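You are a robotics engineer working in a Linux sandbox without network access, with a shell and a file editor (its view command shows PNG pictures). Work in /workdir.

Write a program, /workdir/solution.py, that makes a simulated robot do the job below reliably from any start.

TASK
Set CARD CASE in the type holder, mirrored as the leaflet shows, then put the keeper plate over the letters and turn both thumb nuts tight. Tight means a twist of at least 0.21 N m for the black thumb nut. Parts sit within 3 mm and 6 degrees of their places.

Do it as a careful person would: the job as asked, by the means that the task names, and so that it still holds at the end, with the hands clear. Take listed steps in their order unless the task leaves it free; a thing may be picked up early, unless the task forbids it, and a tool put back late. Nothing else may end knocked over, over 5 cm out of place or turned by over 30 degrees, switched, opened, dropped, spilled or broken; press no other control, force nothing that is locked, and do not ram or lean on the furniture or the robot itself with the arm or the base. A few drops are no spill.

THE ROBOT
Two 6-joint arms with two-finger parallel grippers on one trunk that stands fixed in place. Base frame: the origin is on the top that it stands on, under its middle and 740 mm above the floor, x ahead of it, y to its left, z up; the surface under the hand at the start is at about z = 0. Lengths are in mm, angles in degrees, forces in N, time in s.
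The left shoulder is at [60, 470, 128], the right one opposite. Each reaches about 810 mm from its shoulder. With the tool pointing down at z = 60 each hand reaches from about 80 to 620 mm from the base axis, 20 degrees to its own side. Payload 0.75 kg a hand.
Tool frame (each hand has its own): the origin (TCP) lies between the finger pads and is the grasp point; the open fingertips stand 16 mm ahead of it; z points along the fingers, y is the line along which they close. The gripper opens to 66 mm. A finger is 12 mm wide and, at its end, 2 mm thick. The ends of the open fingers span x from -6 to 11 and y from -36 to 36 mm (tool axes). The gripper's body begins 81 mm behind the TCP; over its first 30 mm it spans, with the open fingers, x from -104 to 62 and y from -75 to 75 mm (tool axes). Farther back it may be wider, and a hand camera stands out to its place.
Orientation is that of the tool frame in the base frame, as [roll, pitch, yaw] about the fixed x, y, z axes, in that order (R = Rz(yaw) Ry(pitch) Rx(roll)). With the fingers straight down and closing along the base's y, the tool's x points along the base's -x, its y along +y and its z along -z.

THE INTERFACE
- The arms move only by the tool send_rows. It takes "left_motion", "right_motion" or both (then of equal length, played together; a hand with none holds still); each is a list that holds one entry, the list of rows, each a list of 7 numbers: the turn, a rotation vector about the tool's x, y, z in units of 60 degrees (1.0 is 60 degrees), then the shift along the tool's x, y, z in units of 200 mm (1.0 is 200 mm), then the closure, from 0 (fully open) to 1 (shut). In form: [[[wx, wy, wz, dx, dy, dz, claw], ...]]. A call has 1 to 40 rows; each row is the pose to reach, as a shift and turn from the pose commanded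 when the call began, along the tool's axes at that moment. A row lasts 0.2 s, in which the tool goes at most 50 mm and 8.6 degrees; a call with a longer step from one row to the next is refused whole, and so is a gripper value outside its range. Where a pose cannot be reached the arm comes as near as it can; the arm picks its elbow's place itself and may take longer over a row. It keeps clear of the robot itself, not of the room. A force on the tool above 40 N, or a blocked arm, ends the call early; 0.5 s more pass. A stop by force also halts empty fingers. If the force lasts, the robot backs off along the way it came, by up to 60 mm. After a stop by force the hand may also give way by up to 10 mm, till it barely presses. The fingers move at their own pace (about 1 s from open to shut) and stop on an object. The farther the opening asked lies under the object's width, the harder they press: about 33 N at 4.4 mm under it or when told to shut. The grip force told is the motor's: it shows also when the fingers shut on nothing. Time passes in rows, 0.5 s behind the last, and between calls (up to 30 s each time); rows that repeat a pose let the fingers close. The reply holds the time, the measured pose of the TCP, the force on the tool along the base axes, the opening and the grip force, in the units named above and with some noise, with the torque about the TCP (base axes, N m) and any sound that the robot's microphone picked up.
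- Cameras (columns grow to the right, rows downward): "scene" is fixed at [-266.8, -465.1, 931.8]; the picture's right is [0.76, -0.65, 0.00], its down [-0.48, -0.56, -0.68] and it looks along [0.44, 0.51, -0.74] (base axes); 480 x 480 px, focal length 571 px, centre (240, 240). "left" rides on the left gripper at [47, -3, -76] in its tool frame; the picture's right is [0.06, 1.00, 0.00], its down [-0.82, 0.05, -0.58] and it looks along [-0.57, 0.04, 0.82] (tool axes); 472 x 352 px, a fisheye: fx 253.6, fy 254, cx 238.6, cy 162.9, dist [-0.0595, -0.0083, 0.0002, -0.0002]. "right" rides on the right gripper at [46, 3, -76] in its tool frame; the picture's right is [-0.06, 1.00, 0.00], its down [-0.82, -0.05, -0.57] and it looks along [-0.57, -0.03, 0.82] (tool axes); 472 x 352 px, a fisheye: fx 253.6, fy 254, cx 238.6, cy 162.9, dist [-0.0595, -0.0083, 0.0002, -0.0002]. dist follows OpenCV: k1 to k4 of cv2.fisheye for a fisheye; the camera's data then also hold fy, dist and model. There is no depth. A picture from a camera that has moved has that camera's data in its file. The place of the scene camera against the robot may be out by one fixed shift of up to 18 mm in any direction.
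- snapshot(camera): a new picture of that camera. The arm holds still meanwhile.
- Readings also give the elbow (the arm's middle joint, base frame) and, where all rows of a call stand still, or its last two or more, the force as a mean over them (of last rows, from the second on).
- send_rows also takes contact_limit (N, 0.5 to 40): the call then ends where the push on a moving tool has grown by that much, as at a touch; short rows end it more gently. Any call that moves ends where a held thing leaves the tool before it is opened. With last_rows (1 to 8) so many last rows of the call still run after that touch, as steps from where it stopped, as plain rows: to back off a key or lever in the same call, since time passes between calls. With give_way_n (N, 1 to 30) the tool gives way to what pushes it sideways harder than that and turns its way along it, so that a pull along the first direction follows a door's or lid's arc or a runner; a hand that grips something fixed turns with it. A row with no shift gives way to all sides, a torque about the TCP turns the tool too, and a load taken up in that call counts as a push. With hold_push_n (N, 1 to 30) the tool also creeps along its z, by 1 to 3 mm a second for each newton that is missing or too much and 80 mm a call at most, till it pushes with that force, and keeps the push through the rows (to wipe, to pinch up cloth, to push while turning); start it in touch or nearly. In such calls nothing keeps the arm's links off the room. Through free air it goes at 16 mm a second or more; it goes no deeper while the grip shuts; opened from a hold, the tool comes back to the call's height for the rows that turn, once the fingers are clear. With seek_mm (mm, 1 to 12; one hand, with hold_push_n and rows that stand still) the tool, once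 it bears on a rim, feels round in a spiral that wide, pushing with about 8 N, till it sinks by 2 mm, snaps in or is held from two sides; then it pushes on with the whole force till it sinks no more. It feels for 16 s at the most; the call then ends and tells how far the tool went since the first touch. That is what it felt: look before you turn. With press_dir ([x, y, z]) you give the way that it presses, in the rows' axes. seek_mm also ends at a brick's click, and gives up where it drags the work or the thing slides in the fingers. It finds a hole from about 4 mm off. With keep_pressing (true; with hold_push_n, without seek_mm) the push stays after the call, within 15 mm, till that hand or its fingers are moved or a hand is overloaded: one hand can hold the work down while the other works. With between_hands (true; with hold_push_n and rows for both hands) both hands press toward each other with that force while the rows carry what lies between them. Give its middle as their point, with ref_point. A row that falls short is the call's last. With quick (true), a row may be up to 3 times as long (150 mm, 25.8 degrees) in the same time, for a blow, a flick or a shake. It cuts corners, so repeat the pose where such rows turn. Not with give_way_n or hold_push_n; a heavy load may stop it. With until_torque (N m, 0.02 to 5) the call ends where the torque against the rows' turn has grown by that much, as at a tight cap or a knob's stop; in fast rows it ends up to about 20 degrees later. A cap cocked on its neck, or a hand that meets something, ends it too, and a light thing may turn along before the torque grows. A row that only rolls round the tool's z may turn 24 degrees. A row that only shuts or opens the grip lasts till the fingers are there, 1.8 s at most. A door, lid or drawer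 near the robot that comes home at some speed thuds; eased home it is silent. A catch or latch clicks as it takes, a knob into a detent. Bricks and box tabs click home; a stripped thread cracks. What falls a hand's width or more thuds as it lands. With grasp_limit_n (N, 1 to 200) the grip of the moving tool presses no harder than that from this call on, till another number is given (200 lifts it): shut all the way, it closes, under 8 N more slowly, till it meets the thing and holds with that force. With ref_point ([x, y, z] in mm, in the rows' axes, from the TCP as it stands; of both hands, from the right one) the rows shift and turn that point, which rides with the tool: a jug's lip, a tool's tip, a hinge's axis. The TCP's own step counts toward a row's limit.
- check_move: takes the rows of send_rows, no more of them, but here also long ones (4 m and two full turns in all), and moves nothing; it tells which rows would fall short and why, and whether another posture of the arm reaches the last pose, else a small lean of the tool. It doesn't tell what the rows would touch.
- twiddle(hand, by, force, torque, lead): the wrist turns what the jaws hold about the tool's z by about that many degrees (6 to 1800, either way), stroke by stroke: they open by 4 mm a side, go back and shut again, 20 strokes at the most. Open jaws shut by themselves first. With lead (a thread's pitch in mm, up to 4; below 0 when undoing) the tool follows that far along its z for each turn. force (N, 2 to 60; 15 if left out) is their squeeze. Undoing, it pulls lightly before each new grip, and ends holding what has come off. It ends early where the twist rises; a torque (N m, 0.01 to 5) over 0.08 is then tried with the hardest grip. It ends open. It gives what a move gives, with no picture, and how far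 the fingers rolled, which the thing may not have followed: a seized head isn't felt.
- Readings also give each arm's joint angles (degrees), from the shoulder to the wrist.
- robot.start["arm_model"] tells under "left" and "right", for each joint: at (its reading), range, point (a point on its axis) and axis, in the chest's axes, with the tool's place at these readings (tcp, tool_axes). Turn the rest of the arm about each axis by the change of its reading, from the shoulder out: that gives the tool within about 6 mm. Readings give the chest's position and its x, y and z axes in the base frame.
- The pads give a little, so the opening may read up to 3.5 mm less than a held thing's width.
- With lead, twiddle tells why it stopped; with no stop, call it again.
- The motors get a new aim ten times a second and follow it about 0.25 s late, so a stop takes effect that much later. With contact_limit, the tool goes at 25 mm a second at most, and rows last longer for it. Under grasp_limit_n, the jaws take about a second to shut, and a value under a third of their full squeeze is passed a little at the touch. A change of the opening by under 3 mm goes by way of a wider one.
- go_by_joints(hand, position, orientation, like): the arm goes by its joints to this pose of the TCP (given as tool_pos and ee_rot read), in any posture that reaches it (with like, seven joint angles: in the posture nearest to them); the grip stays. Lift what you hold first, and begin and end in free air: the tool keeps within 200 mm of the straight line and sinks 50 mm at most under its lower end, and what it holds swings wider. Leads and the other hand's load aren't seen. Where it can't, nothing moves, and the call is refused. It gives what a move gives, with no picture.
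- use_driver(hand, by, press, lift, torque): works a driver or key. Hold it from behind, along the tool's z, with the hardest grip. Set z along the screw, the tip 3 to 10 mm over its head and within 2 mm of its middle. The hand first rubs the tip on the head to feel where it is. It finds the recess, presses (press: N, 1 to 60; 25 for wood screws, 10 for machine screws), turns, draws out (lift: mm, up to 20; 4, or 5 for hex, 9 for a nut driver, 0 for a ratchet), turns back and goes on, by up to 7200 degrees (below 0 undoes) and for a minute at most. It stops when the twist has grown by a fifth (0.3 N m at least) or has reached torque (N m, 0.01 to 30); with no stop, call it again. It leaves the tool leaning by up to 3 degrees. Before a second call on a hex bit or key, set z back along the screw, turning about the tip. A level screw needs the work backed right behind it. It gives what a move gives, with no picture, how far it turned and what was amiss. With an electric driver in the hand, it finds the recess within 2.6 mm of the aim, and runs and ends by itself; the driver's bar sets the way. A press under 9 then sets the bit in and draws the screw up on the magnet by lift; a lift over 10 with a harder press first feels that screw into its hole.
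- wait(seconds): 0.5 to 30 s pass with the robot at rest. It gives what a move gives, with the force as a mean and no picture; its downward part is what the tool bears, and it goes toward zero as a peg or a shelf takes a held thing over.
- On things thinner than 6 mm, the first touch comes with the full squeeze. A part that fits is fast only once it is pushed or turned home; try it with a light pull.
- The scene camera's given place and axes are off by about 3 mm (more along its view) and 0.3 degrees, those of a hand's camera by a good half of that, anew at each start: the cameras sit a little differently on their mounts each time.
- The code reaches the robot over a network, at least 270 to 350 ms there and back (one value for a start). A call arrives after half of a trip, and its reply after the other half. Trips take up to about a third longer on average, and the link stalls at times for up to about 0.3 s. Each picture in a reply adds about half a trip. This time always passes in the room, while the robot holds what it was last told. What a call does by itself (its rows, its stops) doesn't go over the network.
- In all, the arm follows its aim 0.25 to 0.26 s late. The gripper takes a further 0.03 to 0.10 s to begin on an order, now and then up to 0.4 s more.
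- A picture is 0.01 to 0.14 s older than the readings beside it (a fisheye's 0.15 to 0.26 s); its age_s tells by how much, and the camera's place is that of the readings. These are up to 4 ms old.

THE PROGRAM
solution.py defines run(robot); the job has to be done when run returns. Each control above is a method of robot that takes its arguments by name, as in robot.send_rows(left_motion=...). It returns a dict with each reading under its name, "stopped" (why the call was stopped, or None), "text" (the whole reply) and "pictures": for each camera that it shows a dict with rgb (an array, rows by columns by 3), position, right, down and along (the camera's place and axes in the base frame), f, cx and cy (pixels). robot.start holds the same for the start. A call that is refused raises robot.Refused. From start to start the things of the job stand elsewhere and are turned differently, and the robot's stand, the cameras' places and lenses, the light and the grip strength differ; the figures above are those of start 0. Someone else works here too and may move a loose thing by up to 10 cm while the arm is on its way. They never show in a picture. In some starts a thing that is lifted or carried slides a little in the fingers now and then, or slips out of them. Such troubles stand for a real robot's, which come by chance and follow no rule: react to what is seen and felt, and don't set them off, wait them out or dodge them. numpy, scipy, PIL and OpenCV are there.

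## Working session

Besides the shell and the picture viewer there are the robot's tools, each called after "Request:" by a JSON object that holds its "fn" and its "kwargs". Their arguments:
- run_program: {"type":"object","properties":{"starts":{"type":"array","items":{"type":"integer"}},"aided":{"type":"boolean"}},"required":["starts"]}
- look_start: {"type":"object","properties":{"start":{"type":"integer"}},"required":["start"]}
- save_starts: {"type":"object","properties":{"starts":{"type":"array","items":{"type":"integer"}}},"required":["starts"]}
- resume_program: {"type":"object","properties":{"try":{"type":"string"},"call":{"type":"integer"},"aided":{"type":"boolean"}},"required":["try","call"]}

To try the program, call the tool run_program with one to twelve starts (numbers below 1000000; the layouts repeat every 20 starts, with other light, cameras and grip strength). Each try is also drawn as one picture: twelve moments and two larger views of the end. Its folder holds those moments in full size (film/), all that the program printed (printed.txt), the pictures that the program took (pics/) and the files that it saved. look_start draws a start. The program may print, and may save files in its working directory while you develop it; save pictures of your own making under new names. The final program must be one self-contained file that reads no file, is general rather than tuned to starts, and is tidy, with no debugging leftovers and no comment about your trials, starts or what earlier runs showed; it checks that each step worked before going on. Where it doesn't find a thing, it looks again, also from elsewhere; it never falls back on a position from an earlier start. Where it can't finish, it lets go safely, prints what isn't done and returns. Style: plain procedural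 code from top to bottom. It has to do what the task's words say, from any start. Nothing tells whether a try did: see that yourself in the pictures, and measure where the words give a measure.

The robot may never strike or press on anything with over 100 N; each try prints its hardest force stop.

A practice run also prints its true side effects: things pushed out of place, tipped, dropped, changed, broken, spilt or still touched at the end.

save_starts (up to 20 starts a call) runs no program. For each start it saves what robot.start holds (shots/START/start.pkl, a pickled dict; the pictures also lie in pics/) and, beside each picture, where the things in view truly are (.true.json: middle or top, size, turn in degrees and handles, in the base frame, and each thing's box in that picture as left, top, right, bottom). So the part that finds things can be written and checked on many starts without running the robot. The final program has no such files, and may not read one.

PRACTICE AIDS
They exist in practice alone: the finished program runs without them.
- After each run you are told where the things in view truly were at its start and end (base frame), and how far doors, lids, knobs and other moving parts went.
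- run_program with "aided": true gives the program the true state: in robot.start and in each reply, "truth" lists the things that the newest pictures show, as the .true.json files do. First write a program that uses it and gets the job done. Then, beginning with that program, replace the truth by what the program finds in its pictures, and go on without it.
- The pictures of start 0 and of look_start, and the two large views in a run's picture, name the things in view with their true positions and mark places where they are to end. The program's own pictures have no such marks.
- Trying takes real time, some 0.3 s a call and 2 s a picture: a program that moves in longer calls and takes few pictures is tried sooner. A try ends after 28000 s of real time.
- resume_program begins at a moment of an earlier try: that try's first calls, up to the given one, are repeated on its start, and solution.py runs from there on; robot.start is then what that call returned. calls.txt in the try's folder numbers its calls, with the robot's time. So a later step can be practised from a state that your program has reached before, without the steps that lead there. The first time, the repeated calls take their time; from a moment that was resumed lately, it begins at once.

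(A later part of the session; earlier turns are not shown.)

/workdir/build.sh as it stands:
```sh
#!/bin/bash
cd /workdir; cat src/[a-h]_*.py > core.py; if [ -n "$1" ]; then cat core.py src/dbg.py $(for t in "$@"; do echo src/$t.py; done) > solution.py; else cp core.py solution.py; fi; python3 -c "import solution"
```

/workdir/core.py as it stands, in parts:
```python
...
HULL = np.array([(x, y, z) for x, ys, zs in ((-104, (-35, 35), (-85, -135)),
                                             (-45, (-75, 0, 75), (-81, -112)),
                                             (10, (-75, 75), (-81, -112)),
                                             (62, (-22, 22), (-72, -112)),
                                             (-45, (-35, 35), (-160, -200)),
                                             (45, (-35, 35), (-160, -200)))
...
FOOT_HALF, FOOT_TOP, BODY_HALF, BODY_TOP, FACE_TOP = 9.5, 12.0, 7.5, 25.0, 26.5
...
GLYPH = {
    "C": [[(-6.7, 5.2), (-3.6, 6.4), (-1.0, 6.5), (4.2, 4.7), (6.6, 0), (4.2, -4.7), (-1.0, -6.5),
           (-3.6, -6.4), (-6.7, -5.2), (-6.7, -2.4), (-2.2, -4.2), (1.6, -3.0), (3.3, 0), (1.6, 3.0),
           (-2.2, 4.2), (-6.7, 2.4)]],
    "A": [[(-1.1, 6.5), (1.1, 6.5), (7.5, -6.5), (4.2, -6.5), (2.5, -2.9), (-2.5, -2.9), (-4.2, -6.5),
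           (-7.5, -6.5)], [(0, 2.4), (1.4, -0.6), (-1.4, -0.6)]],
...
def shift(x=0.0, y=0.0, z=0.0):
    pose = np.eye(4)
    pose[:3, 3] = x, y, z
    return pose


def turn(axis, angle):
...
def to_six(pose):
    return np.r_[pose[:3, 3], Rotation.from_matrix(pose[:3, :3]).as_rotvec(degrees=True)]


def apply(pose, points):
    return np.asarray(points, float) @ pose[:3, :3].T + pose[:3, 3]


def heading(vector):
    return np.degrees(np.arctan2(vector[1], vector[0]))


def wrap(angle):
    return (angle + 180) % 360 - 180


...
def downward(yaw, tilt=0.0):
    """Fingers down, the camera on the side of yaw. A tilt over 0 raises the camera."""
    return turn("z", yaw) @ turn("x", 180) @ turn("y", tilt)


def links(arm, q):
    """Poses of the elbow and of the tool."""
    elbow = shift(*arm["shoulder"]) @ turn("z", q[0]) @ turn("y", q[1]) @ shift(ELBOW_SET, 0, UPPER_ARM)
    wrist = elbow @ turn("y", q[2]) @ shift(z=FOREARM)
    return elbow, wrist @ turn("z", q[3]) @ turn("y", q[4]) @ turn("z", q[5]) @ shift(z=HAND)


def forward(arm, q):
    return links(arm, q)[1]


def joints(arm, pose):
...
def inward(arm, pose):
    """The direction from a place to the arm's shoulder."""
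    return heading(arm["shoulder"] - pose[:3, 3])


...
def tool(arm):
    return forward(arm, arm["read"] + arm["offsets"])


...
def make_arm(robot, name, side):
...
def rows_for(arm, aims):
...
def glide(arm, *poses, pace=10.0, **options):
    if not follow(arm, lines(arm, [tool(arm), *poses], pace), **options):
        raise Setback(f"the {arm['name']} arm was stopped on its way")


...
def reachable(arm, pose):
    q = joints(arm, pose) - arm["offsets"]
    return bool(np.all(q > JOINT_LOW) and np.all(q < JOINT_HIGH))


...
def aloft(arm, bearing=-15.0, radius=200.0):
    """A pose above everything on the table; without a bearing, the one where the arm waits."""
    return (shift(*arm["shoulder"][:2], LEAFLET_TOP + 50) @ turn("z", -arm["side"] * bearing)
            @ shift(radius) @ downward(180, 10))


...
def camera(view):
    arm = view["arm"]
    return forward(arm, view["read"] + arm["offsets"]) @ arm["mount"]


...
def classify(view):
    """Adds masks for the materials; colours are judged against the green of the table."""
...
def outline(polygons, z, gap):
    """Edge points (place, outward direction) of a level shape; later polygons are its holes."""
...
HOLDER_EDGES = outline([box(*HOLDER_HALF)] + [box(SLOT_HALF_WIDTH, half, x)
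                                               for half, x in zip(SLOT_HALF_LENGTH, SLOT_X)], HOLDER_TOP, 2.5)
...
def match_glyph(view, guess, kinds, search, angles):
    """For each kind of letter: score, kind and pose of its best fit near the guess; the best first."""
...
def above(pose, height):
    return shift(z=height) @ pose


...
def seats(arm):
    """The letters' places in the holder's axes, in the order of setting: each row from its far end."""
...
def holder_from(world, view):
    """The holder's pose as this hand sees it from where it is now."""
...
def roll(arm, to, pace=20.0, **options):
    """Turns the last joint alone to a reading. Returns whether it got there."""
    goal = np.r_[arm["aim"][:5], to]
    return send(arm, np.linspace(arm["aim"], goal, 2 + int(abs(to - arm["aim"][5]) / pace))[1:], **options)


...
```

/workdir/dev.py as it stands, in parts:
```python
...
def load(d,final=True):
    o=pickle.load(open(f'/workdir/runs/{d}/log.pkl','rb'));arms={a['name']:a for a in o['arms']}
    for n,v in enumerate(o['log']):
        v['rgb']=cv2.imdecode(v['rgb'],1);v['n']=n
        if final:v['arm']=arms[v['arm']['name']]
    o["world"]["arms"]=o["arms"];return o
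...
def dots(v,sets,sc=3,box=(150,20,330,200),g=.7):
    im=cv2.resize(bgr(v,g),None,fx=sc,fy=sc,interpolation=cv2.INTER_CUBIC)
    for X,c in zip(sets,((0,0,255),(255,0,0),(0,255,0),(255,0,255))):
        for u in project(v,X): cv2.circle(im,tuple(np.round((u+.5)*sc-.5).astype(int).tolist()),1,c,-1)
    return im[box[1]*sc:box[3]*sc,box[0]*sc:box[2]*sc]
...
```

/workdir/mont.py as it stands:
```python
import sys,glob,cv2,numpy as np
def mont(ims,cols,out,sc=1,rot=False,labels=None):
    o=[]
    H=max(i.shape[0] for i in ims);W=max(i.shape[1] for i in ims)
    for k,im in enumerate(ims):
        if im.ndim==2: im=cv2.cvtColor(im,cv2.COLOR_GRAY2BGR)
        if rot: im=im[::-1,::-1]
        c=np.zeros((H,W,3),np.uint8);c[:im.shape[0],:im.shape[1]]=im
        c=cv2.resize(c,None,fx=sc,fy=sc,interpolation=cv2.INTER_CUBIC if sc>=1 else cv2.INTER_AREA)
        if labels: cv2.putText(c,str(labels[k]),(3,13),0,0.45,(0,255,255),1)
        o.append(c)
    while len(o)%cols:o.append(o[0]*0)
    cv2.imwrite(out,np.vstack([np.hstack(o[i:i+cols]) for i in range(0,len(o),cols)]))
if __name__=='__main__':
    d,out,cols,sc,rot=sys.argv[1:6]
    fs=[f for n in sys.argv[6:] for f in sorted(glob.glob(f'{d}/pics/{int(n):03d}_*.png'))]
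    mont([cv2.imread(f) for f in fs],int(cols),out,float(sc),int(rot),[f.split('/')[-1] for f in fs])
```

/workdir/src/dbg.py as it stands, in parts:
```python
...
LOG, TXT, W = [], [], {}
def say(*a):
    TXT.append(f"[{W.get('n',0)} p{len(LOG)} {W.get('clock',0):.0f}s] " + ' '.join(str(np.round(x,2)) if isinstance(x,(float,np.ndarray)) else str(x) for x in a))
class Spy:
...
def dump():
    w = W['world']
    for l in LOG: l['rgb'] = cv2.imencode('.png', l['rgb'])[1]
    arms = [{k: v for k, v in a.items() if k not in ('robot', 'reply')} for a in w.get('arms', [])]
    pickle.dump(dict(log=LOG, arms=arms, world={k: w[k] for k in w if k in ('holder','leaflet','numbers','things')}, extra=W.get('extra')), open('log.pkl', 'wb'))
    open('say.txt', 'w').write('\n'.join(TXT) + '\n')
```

```bash
cd /workdir && cat > src/t4.py <<'EOF'
import re
def run(robot):
    raw = robot
    robot = Spy(robot); W['world'] = {}
    arm = make_arm2(robot, "left", 1)
    def show(tag):
        r = arm['reply']; print(tag, arm['read'], r['left_tool_pos'], r['left_wrist_force'], r.get('stopped'))
    arm['opening'] = 37; arm['aim'] = arm['read'].copy()
    roll(arm, 50.0); show('a'); roll(arm, -45.0); show('b')
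    glide(arm, above(tool(arm), 80)); glide(arm, aloft(arm), pace=30)
    out = []
    dice = np.random.default_rng(1)
    arms = [arm, make_arm2(robot, "right", -1)]
    t0 = time.time()
    for k in range(900):
        a = arms[k % 2]
        mast = k % 3 == 2
        z, swing, tilt = dice.choice([20, 30, 60, 90, 150]), dice.uniform(-150, 150), dice.uniform(-45, 35) * (dice.random() < 0.7)
        a['opening'] = dice.choice([20, 66])
        if mast:
            b = a['side'] * dice.uniform(-70, 110); c = np.zeros(3); rs = np.linspace(190, 10, 37)
        else:
            b = -a['side'] * dice.uniform(-20, 110); c = a['shoulder']; rs = np.linspace(270, 90, 37)
        spots = [shift(c[0], c[1], z) @ turn('z', b) @ shift(r) @ turn('z', -b) for r in rs]
        R = downward(inward(a, spots[20]) + swing, tilt)
        poses = [s @ R for s in spots]
        ok = [reachable(a, p) for p in poses] + [False]
        poses = poses[:ok.index(False)]
        if len(poses) < 10: continue
        q0 = joints(a, above(poses[0], 150))
        aims = [0.5 * (a['aim'] + q0), q0] + [joints(a, p) for p in poses]
        try:
            r = raw.check_move(**rows_for(a, aims))
        except raw.Refused as e:
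            continue
        txt = [str(v) for key, v in r.items() if 'fall short' in key]
        out.append(dict(side=a['side'], mast=mast, opening=a['opening'], poses=np.array(poses), txt=txt, shoulder=a['shoulder']))
    print(len(out), time.time() - t0)
    pickle.dump(out, open('scan.pkl', 'wb'))
def make_arm2(robot, name, side):
    robot.start = dict(robot.start); robot.start['pictures'] = robot.snapshot(camera=name)['pictures']
    return make_arm(robot, name, side)
EOF
./build.sh t4
```

```text
(no output)
```

Request:
{"fn": "resume_program", "kwargs": {"try": "013_start1", "call": 412}}

```text
start 1: the program ran to its end; ended at 1114 s after 819 calls; force stops 1, the hardest at 47 N; side effects: none; picture: runs/015_start1/film.png
truly, at the start (base frame, mm): brass letter c block middle [331.0, 213.0, 13.0], turned 177.0 degrees; brass letter a block middle [182.0, 16.0, 13.0], turned -164.0 degrees; brass letter r block middle [296.0, 228.0, 13.0], turned -82.0 degrees; brass letter d block middle [316.0, -100.0, 13.0], turned 63.0 degrees; brass letter c block middle [188.0, -164.0, 13.0], turned -84.0 degrees; brass letter a block middle [344.0, 129.0, 13.0], turned -157.0 degrees; brass letter s block middle [160.0, 254.0, 13.0], turned 18.0 degrees; brass letter e block middle [393.0, 245.0, 13.0], turned 10.0 degrees; blue keeper plate middle [212.0, -297.0, 18.0], turned 1.0 degrees; black thumb nut middle [301.0, 424.0, 8.0], turned -161.0 degrees; black thumb nut middle [416.0, -247.0, 8.0], turned 104.0 degrees; brass letter p block middle [265.0, -175.0, 13.0], turned -85.0 degrees; brass letter n block middle [360.0, 285.0, 13.0], turned -94.0 degrees; leaflet middle [539.0, 78.0, 133.0], turned -97.0 degrees; plate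 rest middle [212.0, -297.0, 7.0], turned -90.0 degrees
truly, at the end (base frame, mm): brass letter c block middle [295.0, 25.0, 19.0], turned -90.0 degrees; brass letter a block middle [265.0, 44.0, 19.0], turned -90.0 degrees; brass letter r block middle [295.0, 57.0, 19.0], turned -90.0 degrees; brass letter d block middle [295.0, 73.0, 19.0], turned -90.0 degrees; brass letter c block middle [265.0, 27.0, 19.0], turned -90.0 degrees; brass letter a block middle [295.0, 41.0, 19.0], turned -90.0 degrees; brass letter s block middle [265.0, 59.0, 19.0], turned -90.0 degrees; brass letter e block middle [265.0, 73.0, 19.0], turned -90.0 degrees; blue keeper plate middle [280.0, 51.0, 22.0], turned -91.0 degrees; black thumb nut middle [280.0, 110.0, 34.0], turned 135.0 degrees; black thumb nut middle [416.0, -247.0, 8.0], turned 104.0 degrees; plate rest middle [212.0, -297.0, 7.0], turned -90.0 degrees; brass letter n block middle [360.0, 285.0, 13.0], turned -94.0 degrees
a [-55.46  18.71  99.28  -1.26  58.63  50.61] [300.3, 114.2, 52.9] [-0.8, 11.2, 5.3] None
b [-54.48  17.94 100.43  -0.46  61.69  -4.76] [298.7, 133.2, 52.8] [-1.2, 1.2, -0.2] stopped in row 5 (left hand): the force on the tool passed its limit at 47 N (the readings are from after the stop); the commanded pose is now the measured one
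813 337.2087526321411
```

```bash
cd /workdir && python3 -c "
from dev import *
d=load('013_start1'); a=d['arms'][0]; H=d['world']['holder']
print(a['offsets'], to_six(H))
for q in ([-56.81,18.75,99.21,-2.12,57.54,149.36],[-55.46,18.71,99.28,-1.26,58.63,50.61],[-54.48,17.94,100.43,-0.46,61.69,-4.76]):
    T=inv(H@shift(0,60,26))@forward(a,np.array(q)+a['offsets']); print(T[:3,3], T[:3,2], apply(T,[(3.6,18.5,16.3),(3.6,-18.5,16.3)]).ravel())
"; ls runs/015_start1/film runs/014_start1/pics runs/014_start1/film
```

```text
[-1.25  0.15 -0.16  2.78  2.07  2.46] [270.37  50.05   0.     0.     0.     0.13]
[17.37 -1.42 26.39] [ 0.03 -0.03 -1.  ] [ 11.63 -19.7   10.47  30.32  12.23  10.05]
[25.77  8.93 26.28] [ 0.03 -0.01 -1.  ] [44.86  5.67 10.6  10.26 18.71  9.4 ]
[24.69 28.1  26.72] [ 0.01  0.05 -1.  ] [37.84 42.55 11.26  7.68 21.17  9.88]
runs/014_start1/film:
00_0s.png
01_24s.png
02_66s.png
03_95s.png
04_146s.png
05_184s.png
06_264s.png
07_328s.png
08_463s.png
09_574s.png
10_749s.png
11_828s.png

runs/014_start1/pics:
464_left.json
464_left.png

runs/015_start1/film:
00_822s.png
01_866s.png
02_866s.png
03_912s.png
04_912s.png
05_960s.png
06_960s.png
07_1010s.png
08_1010s.png
09_1064s.png
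10_1064s.png
11_1114s.png
```

View /workdir/runs/014_start1/film.png

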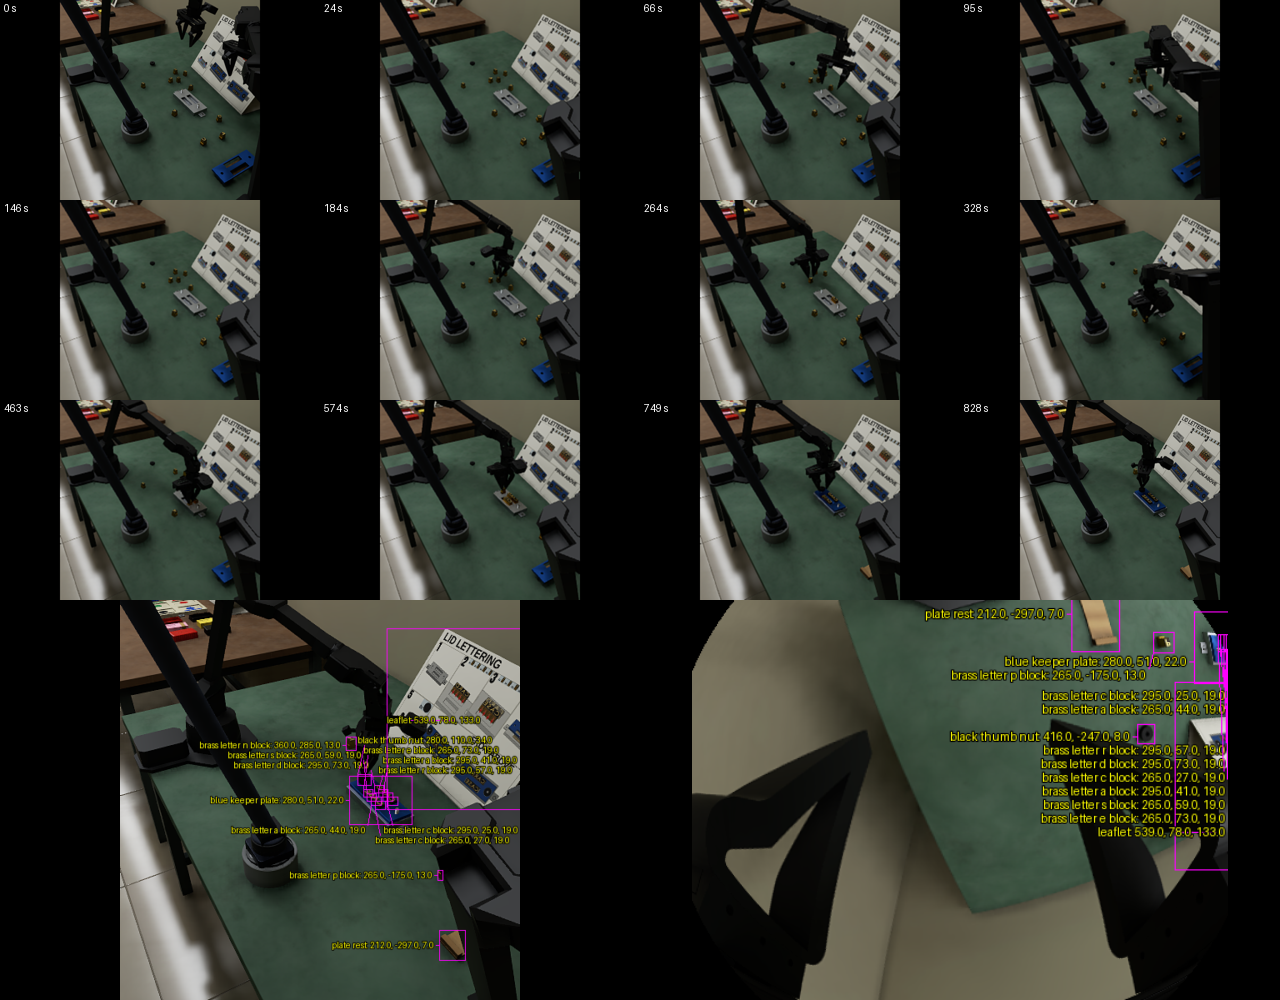

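```bash
cd /workdir && cat > an9.py <<'EOF'
from dev import *
import re
S=pickle.load(open('runs/015_start1/scan.pkl','rb'))
D=[]
import collections
why=collections.Counter()
for s in S:
    if not s['txt']: s['first']=None; s['why']=None
    else:
        m=re.search(r'\(row (\d+): ([^;]*);',s['txt'][0]); s['first']=int(m.group(1))-3; s['why']=m.group(2)
    why[s['why']]+=1
if __name__=='__main__':
    print(why)
    for s in S[:400]:
        if s['why'] and 'body' in s['why'] and s['first']>0 and not s['mast'] and abs(s['poses'][0][2,2])>.999:
            p=s['poses'][s['first']]; a=dict(shoulder=s['shoulder'])
            D.append((p[2,3],wrap(heading(p[:,0])-inward(a,p)),norm(p[:2,3]-s['shoulder'][:2]),heading(p[:3,3]-s['shoulder'])*-s['side'],s['opening']))
    D=np.array(sorted(D))
    for z in np.unique(D[:,0]): print(z,' '.join('%d:%d(%d,%d)'%tuple(d[1:]) for d in D if d[0]==z))
EOF
python3 an9.py
```

```text
Counter({"the arm would meet the robot's body": 679, None: 124, 'joint 5 at its end (1 is at the shoulder)': 9, 'joint 3 at its end (1 is at the shoulder)': 1})
20.0 -128:155(-1,66) -128:150(70,20) -100:160(77,66) -65:160(105,66) -50:150(83,66) -45:155(1,66) -29:145(-3,66) 12:130(86,66) 41:160(32,20) 44:150(13,20) 44:155(53,20) 52:175(39,66) 72:160(41,66) 86:150(4,66) 97:155(49,20) 112:165(67,66) 128:155(2,66)
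30.0 -131:170(88,66) -129:160(47,20) -125:175(43,66) -123:150(89,20) -113:155(3,20) -96:150(-9,20) -85:150(95,20) -58:159(77,20) -18:145(20,66) -7:140(21,20) -6:130(81,66) 13:145(11,20) 16:135(50,20) 27:150(32,66) 69:175(15,66) 73:155(90,20) 78:174(34,20) 87:150(-1,20) 96:165(63,20) 115:149(69,66) 116:170(89,20) 124:160(20,20) 124:149(86,66) 145:155(81,20)
60.0 -140:155(18,66) -139:135(9,20) -137:145(41,66) -134:140(100,66) -115:145(59,66) -101:150(98,66) -76:155(68,66) -69:150(21,20) -63:165(25,20) -17:130(19,20) -17:125(-17,66) -8:119(45,20) 16:125(73,20) 19:135(10,66) 60:159(91,20) 73:159(88,66) 112:145(51,66) 115:140(66,66) 131:155(105,66) 135:145(20,66) 138:140(48,20)
90.0 -147:110(88,20) -137:135(3,66) -132:140(20,20) -126:135(71,66) -114:145(95,20) -90:125(86,20) -68:130(95,66) -66:145(61,66) -66:150(104,66) -63:145(64,20) -61:130(51,66) -53:145(25,20) -45:125(84,20) -22:135(46,20) -13:115(-12,20) -4:120(39,20) 11:114(104,20) 14:125(-2,20) 18:130(-14,20) 54:145(43,20) 58:135(68,20) 67:150(26,20) 77:125(78,66) 81:124(0,20) 86:150(52,66) 112:145(23,66) 130:130(35,66) 136:125(36,66) 139:140(-12,66) 142:124(101,20) 149:130(58,20)
```

```bash
cd /workdir && cat > an10.py <<'EOF'
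from an9 import *
from scipy.optimize import least_squares
B=[s for s in S if s['why'] and 'body' in s['why'] and s['first']>0]
for s in B:
    p=s['poses'][s['first']].copy(); p[:3,3]=(p[:3,3]+s['poses'][s['first']-1][:3,3])/2; s['p']=p
    s['elbow']=links(dict(shoulder=s['shoulder']),joints(dict(shoulder=s['shoulder']),p))[0][:3,3]
P=np.array([s['p'] for s in B]); Sh=np.array([s['shoulder'] for s in B]); M=np.array([s['mast'] for s in B]); O=np.array([s['opening'] for s in B]); E=np.array([s['elbow'] for s in B])
print(len(B),M.sum())
def cyl(X,R,H):
    a=norm(X[...,:2],axis=-1)-R; b=X[...,2]-H
    return np.hypot(np.maximum(a,0),np.maximum(b,0))+np.minimum(np.maximum(a,b),0)
def model(n,det=False):
    sp=n[8:].reshape(-1,4); sp=np.vstack([sp,sp*(1,-1,1,1)])
    X=np.einsum('nij,kj->nki',P[:,:3,:3],sp[:,:3])+P[:,None,:3,3]
    Y=X-Sh[:,None]*(1,1,0)
    d=np.stack([cyl(Y,n[0],n[1]),cyl(Y,n[2],n[3]),cyl(X,n[4],n[5]),cyl(X,n[6],2000)],1)-sp[:,3]
    d=d.reshape(len(P),-1)
    return (d.min(1),np.unravel_index(d.argmin(1),(4,len(sp)))) if det else d.min(1)
best=None
rng=np.random.default_rng(0)
for t in range(12):
    n0=np.r_[60,170,100,50,50,30,22,0,np.ravel([(0,30,0,12),(0,40,-40,20),(-15,55,-95,25),(-80,15,-110,30),(45,0,-90,22),(0,0,-170,45)])].astype(float)
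    n1=n0+rng.normal(0,8,len(n0))*(t>0)
    r=least_squares(lambda n:np.r_[model(n)/3,(n-n0)/20],n1,loss='soft_l1')
    if best is None or r.cost<best.cost: best=r
n=best.x; e,(w,k)=model(n,True)
print(n[:8],'\n',n[8:].reshape(-1,4)); 
for j in range(4): print(j,(w==j).sum(),np.percentile(e[w==j],[2,10,50,90,98]) if (w==j).any() else '',np.bincount(k[w==j]%6,minlength=6))
EOF
python3 an10.py
```

```text
677 218
[ 64.91 207.81 139.27 107.83  80.65  78.09  33.46   0.  ] 
 [[   1.     25.15   -4.83  -13.25]
 [  -0.56   22.39  -48.91    0.05]
 [  -0.69   75.2   -74.48  -13.58]
 [-109.65   26.37 -122.61  -15.58]
 [  36.21  -42.74  -70.99  -17.53]
 [ -30.87   25.22 -239.05   -9.71]]
0 17 [-5.22 -4.29  0.41  3.28 11.61] [ 0 10  2  0  5  0]
1 442 [-11.15  -6.65   0.23   6.15  10.22] [193 116  92   2  39   0]
2 98 [-9.2  -5.1   0.    5.66 21.28] [42 53  0  0  3  0]
3 120 [-12.07  -8.88  -0.41  11.55  21.23] [ 1 14 25 44 16 20]
```

```bash
cd /workdir && cat > an11.py <<'EOF'
from an9 import *
def pts(o):
    f=np.array([(-36, 9.6, -80), (-19.4, 5, -34), (-1.3, 0, 16.3), (8.6, 2, 16.3), (17.5, 19.6, -22),(-15,19.6,-22)])+(0,o/2,0)
    return np.vstack([f,f*(1,-1,1),HULL])
X=[]
for s in S:
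    n=len(s['poses']) if s['first'] is None else s['first']
    if n>0: X.append(np.vstack([apply(p,pts(s['opening'])) for p in s['poses'][:n]]))
X=np.vstack(X); ims=[];labs=[]
sh={s['side']:s['shoulder'] for s in S}
for c in (sh[1],sh[-1],np.zeros(3)):
    for z0,z1 in ((0,20),(30,60),(60,100),(100,150),(150,250)):
        im=np.zeros((300,300,3),np.uint8); Y=X[(X[:,2]>z0)&(X[:,2]<z1)]-c
        Y=Y[(abs(Y[:,:2])<149).all(1)]
        for r in (50,100): cv2.circle(im,(150,150),r,(0,0,200),1)
        im[(150-Y[:,0]).astype(int),(150-Y[:,1]).astype(int)]=255; ims.append(im);labs.append(f'{z0}-{z1}')
mont(ims,5,'v/a.png',1,0,labs)
EOF
python3 an11.py
```

```text
(no output)
```

View /workdir/v/a.png

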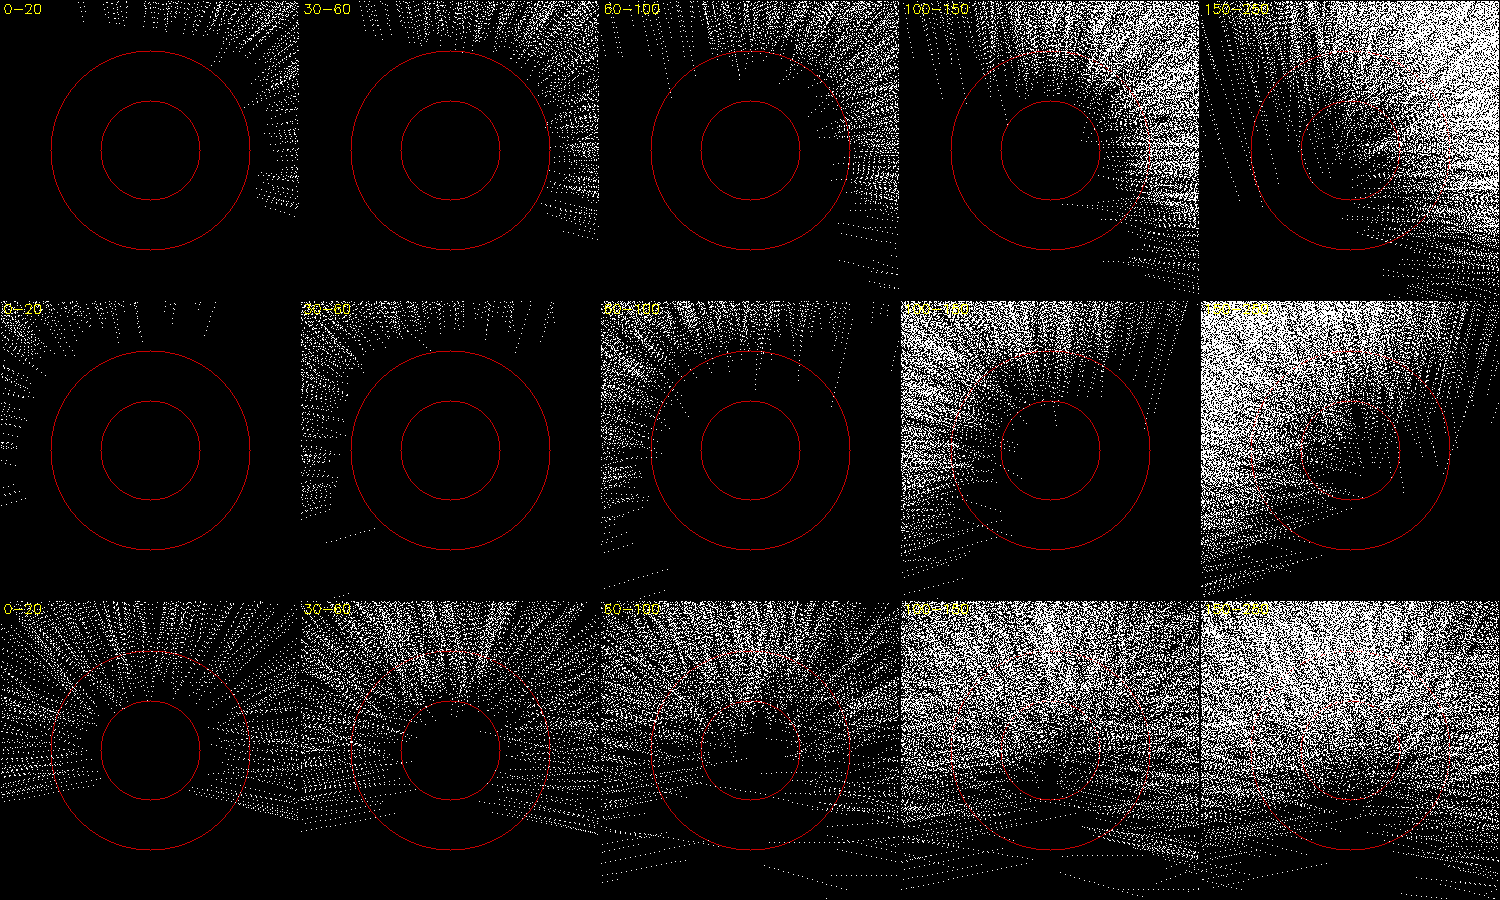

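```bash
cd /workdir && cat > src/res.py <<'EOF'
def make_arm2(robot, name, side):
    robot.start = dict(robot.start); robot.start['pictures'] = robot.snapshot(camera=name)['pictures']
    return make_arm(robot, name, side)
EOF
cat > src/t4.py <<'EOF'
def run(robot):
    robot = Spy(robot); W['world'] = {}
    arm = make_arm2(robot, "left", 1)
    arm['opening'] = 18; arm['aim'] = arm['read'].copy()
    def show():
        r = arm['reply']; tr = robot.snapshot(camera='left')['truth']
        say(arm['aim'][5], arm['read'][5], r['left_torque'][2], r['left_grasp_force'], r['left_tool_pos'], [(t['yaw'], t['centre'][2]) for t in tr if 'nut' in t['name'] and t['centre'][2] > 20], [(k, v) for k, v in r.items() if 'sound' in k or 'hear' in k], r['text'].split('\n')[-1][:80])
    for k in range(22):
        roll(arm, arm['aim'][5] + 4); show()
    for k in range(8):
        roll(arm, arm['aim'][5] - 4); show()
    open('say.txt', 'w').write('\n'.join(TXT) + '\n')
EOF
./build.sh res t4
```

```text
(no output)
```

Request:
{"fn": "resume_program", "kwargs": {"try": "013_start6", "call": 541, "aided": true}}

```text
start 6: the program ran to its end; ended at 1159 s after 61 calls; force stops 0; side effects: type nut1 is still touched; picture: runs/016_start6/film.png
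truly, at the start (base frame, mm): brass letter c block middle [249.0, 294.0, 13.0], turned -120.0 degrees; brass letter a block middle [311.0, 153.0, 13.0], turned -27.0 degrees; brass letter r block middle [305.0, 105.0, 13.0], turned 146.0 degrees; brass letter d block middle [314.0, 59.0, 13.0], turned 157.0 degrees; brass letter c block middle [351.0, -39.0, 13.0], turned -152.0 degrees; brass letter a block middle [250.0, -100.0, 13.0], turned -149.0 degrees; brass letter s block middle [401.0, 78.0, 13.0], turned -46.0 degrees; brass letter e block middle [274.0, 55.0, 13.0], turned -158.0 degrees; blue keeper plate middle [152.0, -257.0, 18.0], turned 10.0 degrees; black thumb nut middle [43.0, 245.0, 8.0], turned -139.0 degrees; black thumb nut middle [153.0, 305.0, 8.0], turned -67.0 degrees; brass letter p block middle [215.0, -125.0, 13.0], turned -85.0 degrees; leaflet middle [544.0, 122.0, 133.0], turned -95.0 degrees; brass letter n block middle [310.0, 335.0, 13.0], turned -94.0 degrees; plate rest middle [152.0, -257.0, 7.0], turned -81.0 degrees
truly, at the end (base frame, mm): brass letter c block middle [245.0, 75.0, 19.0], turned -90.0 degrees; brass letter a block middle [245.0, 91.0, 19.0], turned -90.0 degrees; brass letter r block middle [245.0, 107.0, 19.0], turned -90.0 degrees; brass letter d block middle [245.0, 123.0, 19.0], turned -90.0 degrees; brass letter c block middle [215.0, 77.0, 19.0], turned -90.0 degrees; brass letter a block middle [215.0, 94.0, 19.0], turned -90.0 degrees; brass letter s block middle [215.0, 109.0, 19.0], turned -90.0 degrees; brass letter e block middle [215.0, 123.0, 19.0], turned -90.0 degrees; blue keeper plate middle [230.0, 101.0, 22.0], turned -90.0 degrees; black thumb nut middle [43.0, 245.0, 8.0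], turned -139.0 degrees; black thumb nut middle [230.0, 160.0, 34.0], turned -146.0 degrees; brass letter n block middle [310.0, 335.0, 13.0], turned -94.0 degrees; brass letter p block middle [215.0, -125.0, 13.0], turned -85.0 degrees; leaflet middle [544.0, 122.0, 133.0], turned -95.0 degrees; plate rest middle [152.0, -257.0, 7.0], turned -81.0 degrees
```

```bash
cd /workdir; cut -c1-170 runs/016_start6/say.txt
```

```text
[3 p0 1108s] -41.24 -42.11 0.33 28.6 [229.5, 168.9, 48.1] [(-143.0, 34.0)] [] chest axes: [[1.0, 0.0, 0.0], [0.0, 1.0, 0.0], [0.0, 0.0, 1.0]]
[5 p0 1109s] -37.24 -38.06 0.42 28.7 [229.6, 168.9, 48.1] [(-147.0, 34.0)] [] chest axes: [[1.0, 0.0, 0.0], [0.0, 1.0, 0.0], [0.0, 0.0, 1.0]]
[7 p0 1111s] -33.24 -34.69 0.46 28.8 [229.9, 168.9, 48.1] [(-149.0, 34.0)] [] chest axes: [[1.0, 0.0, 0.0], [0.0, 1.0, 0.0], [0.0, 0.0, 1.0]]
[9 p0 1113s] -29.24 -30.46 0.39 29.9 [230.6, 168.4, 48.0] [(-149.0, 34.0)] [] chest axes: [[1.0, 0.0, 0.0], [0.0, 1.0, 0.0], [0.0, 0.0, 1.0]]
[11 p0 1115s] -25.24 -26.33 0.37 29.3 [230.6, 168.4, 48.1] [(-150.0, 34.0)] [] chest axes: [[1.0, 0.0, 0.0], [0.0, 1.0, 0.0], [0.0, 0.0, 1.0]]
[13 p0 1116s] -21.24 -22.23 0.31 28.6 [230.6, 168.3, 48.2] [(-150.0, 34.0)] [] chest axes: [[1.0, 0.0, 0.0], [0.0, 1.0, 0.0], [0.0, 0.0, 1.0]]
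[15 p0 1118s] -17.24 -18.03 0.18 28.4 [230.6, 168.2, 48.3] [(-150.0, 34.0)] [] chest axes: [[1.0, 0.0, 0.0], [0.0, 1.0, 0.0], [0.0, 0.0, 1.0]]
[17 p0 1120s] -13.24 -14.16 0.34 27.1 [230.6, 168.0, 48.4] [(-150.0, 34.0)] [] chest axes: [[1.0, 0.0, 0.0], [0.0, 1.0, 0.0], [0.0, 0.0, 1.0]]
[19 p0 1122s] -9.24 -10.59 0.47 27.5 [230.1, 168.4, 48.5] [(-151.0, 34.0)] [] chest axes: [[1.0, 0.0, 0.0], [0.0, 1.0, 0.0], [0.0, 0.0, 1.0]]
[21 p0 1124s] -5.24 -6.98 0.58 27.0 [230.0, 168.6, 48.4] [(-153.0, 34.0)] [] chest axes: [[1.0, 0.0, 0.0], [0.0, 1.0, 0.0], [0.0, 0.0, 1.0]]
[23 p0 1125s] -1.24 -2.73 0.57 27.7 [229.7, 168.9, 48.4] [(-155.0, 34.0)] [] chest axes: [[1.0, 0.0, 0.0], [0.0, 1.0, 0.0], [0.0, 0.0, 1.0]]
[25 p0 1127s] 2.76 1.74 0.58 28.3 [229.2, 169.5, 48.6] [(-156.0, 34.0)] [] chest axes: [[1.0, 0.0, 0.0], [0.0, 1.0, 0.0], [0.0, 0.0, 1.0]]
[27 p0 1129s] 6.76 4.92 0.66 29.5 [228.9, 170.0, 48.5] [(-156.0, 34.0)] [] chest axes: [[1.0, 0.0, 0.0], [0.0, 1.0, 0.0], [0.0, 0.0, 1.0]]
[29 p0 1130s] 10.76 10.08 0.38 28.4 [228.7, 171.0, 48.7] [(-157.0, 34.0)] [] chest axes: [[1.0, 0.0, 0.0], [0.0, 1.0, 0.0], [0.0, 0.0, 1.0]]
[31 p0 1132s] 14.76 13.87 0.52 27.1 [228.6, 171.8, 48.6] [(-157.0, 34.0)] [] chest axes: [[1.0, 0.0, 0.0], [0.0, 1.0, 0.0], [0.0, 0.0, 1.0]]
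[33 p0 1134s] 18.76 17.27 0.5 26.8 [228.7, 172.7, 48.6] [(-157.0, 34.0)] [] chest axes: [[1.0, 0.0, 0.0], [0.0, 1.0, 0.0], [0.0, 0.0, 1.0]]
[35 p0 1135s] 22.76 21.53 0.61 33.0 [228.8, 173.4, 48.6] [(-158.0, 34.0)] [] chest axes: [[1.0, 0.0, 0.0001], [0.0, 1.0, 0.0], [-0.0001, 0.0, 1.0]]
[37 p0 1137s] 26.76 24.86 0.69 32.4 [228.9, 174.1, 48.4] [(-158.0, 34.0)] [] chest axes: [[1.0, 0.0, 0.0001], [0.0, 1.0, 0.0001], [-0.0001, -0.0001, 1.0]]
[39 p0 1139s] 30.76 29.29 0.7 31.0 [229.1, 175.0, 48.6] [(-159.0, 34.0)] [] chest axes: [[1.0, 0.0, 0.0001], [0.0, 1.0, 0.0], [-0.0001, 0.0, 1.0]]
[41 p0 1140s] 34.76 33.13 0.78 31.7 [229.5, 175.1, 48.6] [(-163.0, 34.0)] [] chest axes: [[1.0, 0.0, 0.0001], [0.0, 1.0, 0.0], [-0.0001, 0.0, 1.0]]
[43 p0 1142s] 38.76 37.1 0.87 31.5 [230.0, 175.2, 48.7] [(-166.0, 34.0)] [] chest axes: [[1.0, 0.0, 0.0001], [0.0, 1.0, 0.0], [-0.0001, 0.0, 1.0]]
[45 p0 1144s] 42.76 41.06 0.96 31.4 [230.4, 175.2, 48.7] [(-169.0, 34.0)] [] chest axes: [[1.0, 0.0, 0.0001], [0.0, 1.0, 0.0], [-0.0001, 0.0, 1.0]]
[47 p0 1146s] 38.76 39.82 -0.13 30.5 [230.4, 175.6, 48.7] [(-170.0, 34.0)] [] chest axes: [[1.0, 0.0, 0.0001], [0.0, 1.0, 0.0], [-0.0001, 0.0, 1.0]]
[49 p0 1148s] 34.76 36.48 -0.79 30.1 [230.0, 175.9, 48.7] [(-169.0, 34.0)] [] chest axes: [[1.0, 0.0, 0.0], [0.0, 1.0, 0.0], [0.0, 0.0, 1.0]]
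[51 p0 1149s] 30.76 32.79 -0.85 30.2 [229.6, 175.9, 48.7] [(-167.0, 34.0)] [] chest axes: [[1.0, 0.0, 0.0], [0.0, 1.0, 0.0], [0.0, 0.0, 1.0]]
[53 p0 1151s] 26.76 28.37 -0.76 29.8 [229.0, 176.0, 48.7] [(-163.0, 34.0)] [] chest axes: [[1.0, 0.0, 0.0001], [0.0, 1.0, 0.0001], [-0.0001, -0.0001, 1.0]]
[55 p0 1153s] 22.76 24.25 -0.61 30.6 [228.5, 175.9, 48.7] [(-159.0, 34.0)] [] chest axes: [[1.0, 0.0, 0.0], [0.0, 1.0, 0.0], [0.0, 0.0, 1.0]]
[57 p0 1154s] 18.76 19.92 -0.55 30.6 [228.0, 175.5, 48.7] [(-154.0, 34.0)] [] chest axes: [[1.0, 0.0, 0.0001], [0.0, 1.0, 0.0001], [-0.0001, -0.0001, 1.0]]
[59 p0 1156s] 14.76 16.01 -0.44 30.2 [227.6, 175.4, 48.7] [(-151.0, 34.0)] [] chest axes: [[1.0, 0.0, 0.0001], [0.0, 1.0, 0.0], [-0.0001, 0.0, 1.0]]
[61 p0 1158s] 10.76 11.91 -0.38 30.1 [226.9, 175.5, 48.7] [(-146.0, 34.0)] [] chest axes: [[1.0, 0.0, 0.0001], [0.0, 1.0, 0.0], [-0.0001, 0.0, 1.0]]
```

```bash
cd /workdir && cat > an12.py <<'EOF'
from dev import *
core.say=lambda *a:None
ims=[];labs=[]
for r in ('013_start0','013_start1','013_start2','013_start5','013_start6','013_start11'):
    d=load(r); w=d['world']; setter=min(w["arms"], key=lambda arm: norm(arm["shoulder"] - w["holder"][:3, 3]))
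    S=list(seats(setter)); k=0; out=[]
    for v in d['log']:
        if v['by'][-1]=='insert' and v['width']>18:
            classify(v); seat=S[k]; k+=1
            h=holder_from(w,v); dh=to_six(inv(w['holder'])@h)
            sc,_,pose=match_glyph(v,h@seat['pose'],seat['kind'],7,[0])[0]
            off=(inv(h@seat['pose'])@pose)[:2,3]
            hh=camera(v)@v['holder'][0] if 'holder' in v else h
            sc2,_,pose=match_glyph(v,hh@seat['pose'],seat['kind'],7,[0])[0]
            out.append('%s %.2f [%.1f %.1f] (%.1f %.1f|%.1f)'%(seat['kind'],v['share'],dh[1]*setter['side'],dh[2],-off[0]*setter['side'],off[1],-(inv(hh@seat['pose'])@pose)[0,3]*setter['side']))
            if r=='013_start5' and k==3:
                E=outline(GLYPH['A'],FACE_TOP,1.3); ims.append(dots(v,[apply(inv(camera(v))@w['holder'],HOLDER_EDGES[:,:3]),apply(inv(camera(v))@w['holder']@seat['pose'],E[:,:3])],box=(160,10,320,170))); labs.append('seat')
        if v['by'][-1]=='fit_thumb_nut' and r=='013_start6': ims.append(dots(v,[],box=(160,10,320,170),g=.5)); labs.append(v['n'])
    print(r,' '.join(out))
d=load('013_start6'); ims.append(dots(d['log'][92],[],box=(160,10,320,170),g=.5)); labs.append(92)
mont(ims,3,'v/a.png',1,0,labs)
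EOF
python3 an12.py
```

```text
013_start0 C 0.45 [0.2 -0.4] (1.5 0.0|1.0) A 0.55 [0.2 -0.4] (1.0 0.0|1.0)
013_start1 C 0.47 [-0.1 -0.0] (1.0 0.0|1.0) A 0.61 [0.0 -0.1] (-0.0 0.5|0.0) R 0.60 [-0.1 -0.1] (-0.0 0.5|-0.0) D 0.63 [-0.3 0.4] (-0.0 0.5|-0.0) C 0.43 [-0.0 0.0] (0.5 0.5|0.5) A 0.54 [0.2 0.2] (-0.5 0.5|-0.5) S 0.55 [0.1 0.2] (-0.0 0.5|-0.0) E 0.59 [0.1 0.0] (0.5 0.5|-0.0)
013_start2 D 0.48 [-0.2 -0.1] (1.5 0.0|1.5) R 0.53 [-0.1 -0.1] (0.5 0.5|0.5) A 0.61 [-0.0 -0.2] (1.0 0.5|0.5) C 0.58 [-0.2 -0.2] (1.0 0.0|1.5) E 0.44 [-0.5 -0.1] (0.5 0.5|0.5) S 0.47 [-0.6 -0.1] (2.0 0.0|2.0)
013_start5 D 0.45 [0.3 -0.2] (2.0 0.5|1.5) R 0.52 [0.3 -0.5] (1.5 0.0|1.5) A 0.54 [0.1 -0.3] (4.5 0.0|4.5)
013_start6 C 0.53 [-0.3 0.0] (0.5 0.5|0.5) A 0.60 [-0.2 -0.1] (-0.5 0.5|-0.5) R 0.64 [-0.3 -0.2] (-0.0 0.0|-0.0) D 0.58 [-0.2 0.1] (-0.0 0.0|0.0) C 0.44 [0.2 -0.0] (-0.0 0.0|-0.0) A 0.55 [0.1 0.1] (-0.0 0.5|-0.0) S 0.55 [-0.1 0.1] (-0.0 0.5|-0.0) E 0.57 [-0.1 0.2] (0.5 0.5|-0.0)
013_start11 D 0.47 [-0.1 -0.0] (0.0 0.5|0.0) R 0.55 [-0.1 0.2] (0.5 0.5|0.5) A 0.56 [-0.2 0.4] (1.0 0.0|1.0) C 0.55 [-0.2 0.5] (1.5 0.5|1.5) E 0.43 [-0.2 0.0] (0.5 0.0|0.5) S 0.47 [-0.2 0.3] (1.0 -0.0|1.0) A 0.53 [0.2 0.2] (1.5 -0.0|1.5) C 0.56 [-0.1 0.5] (-0.0 0.5|0.0)
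```

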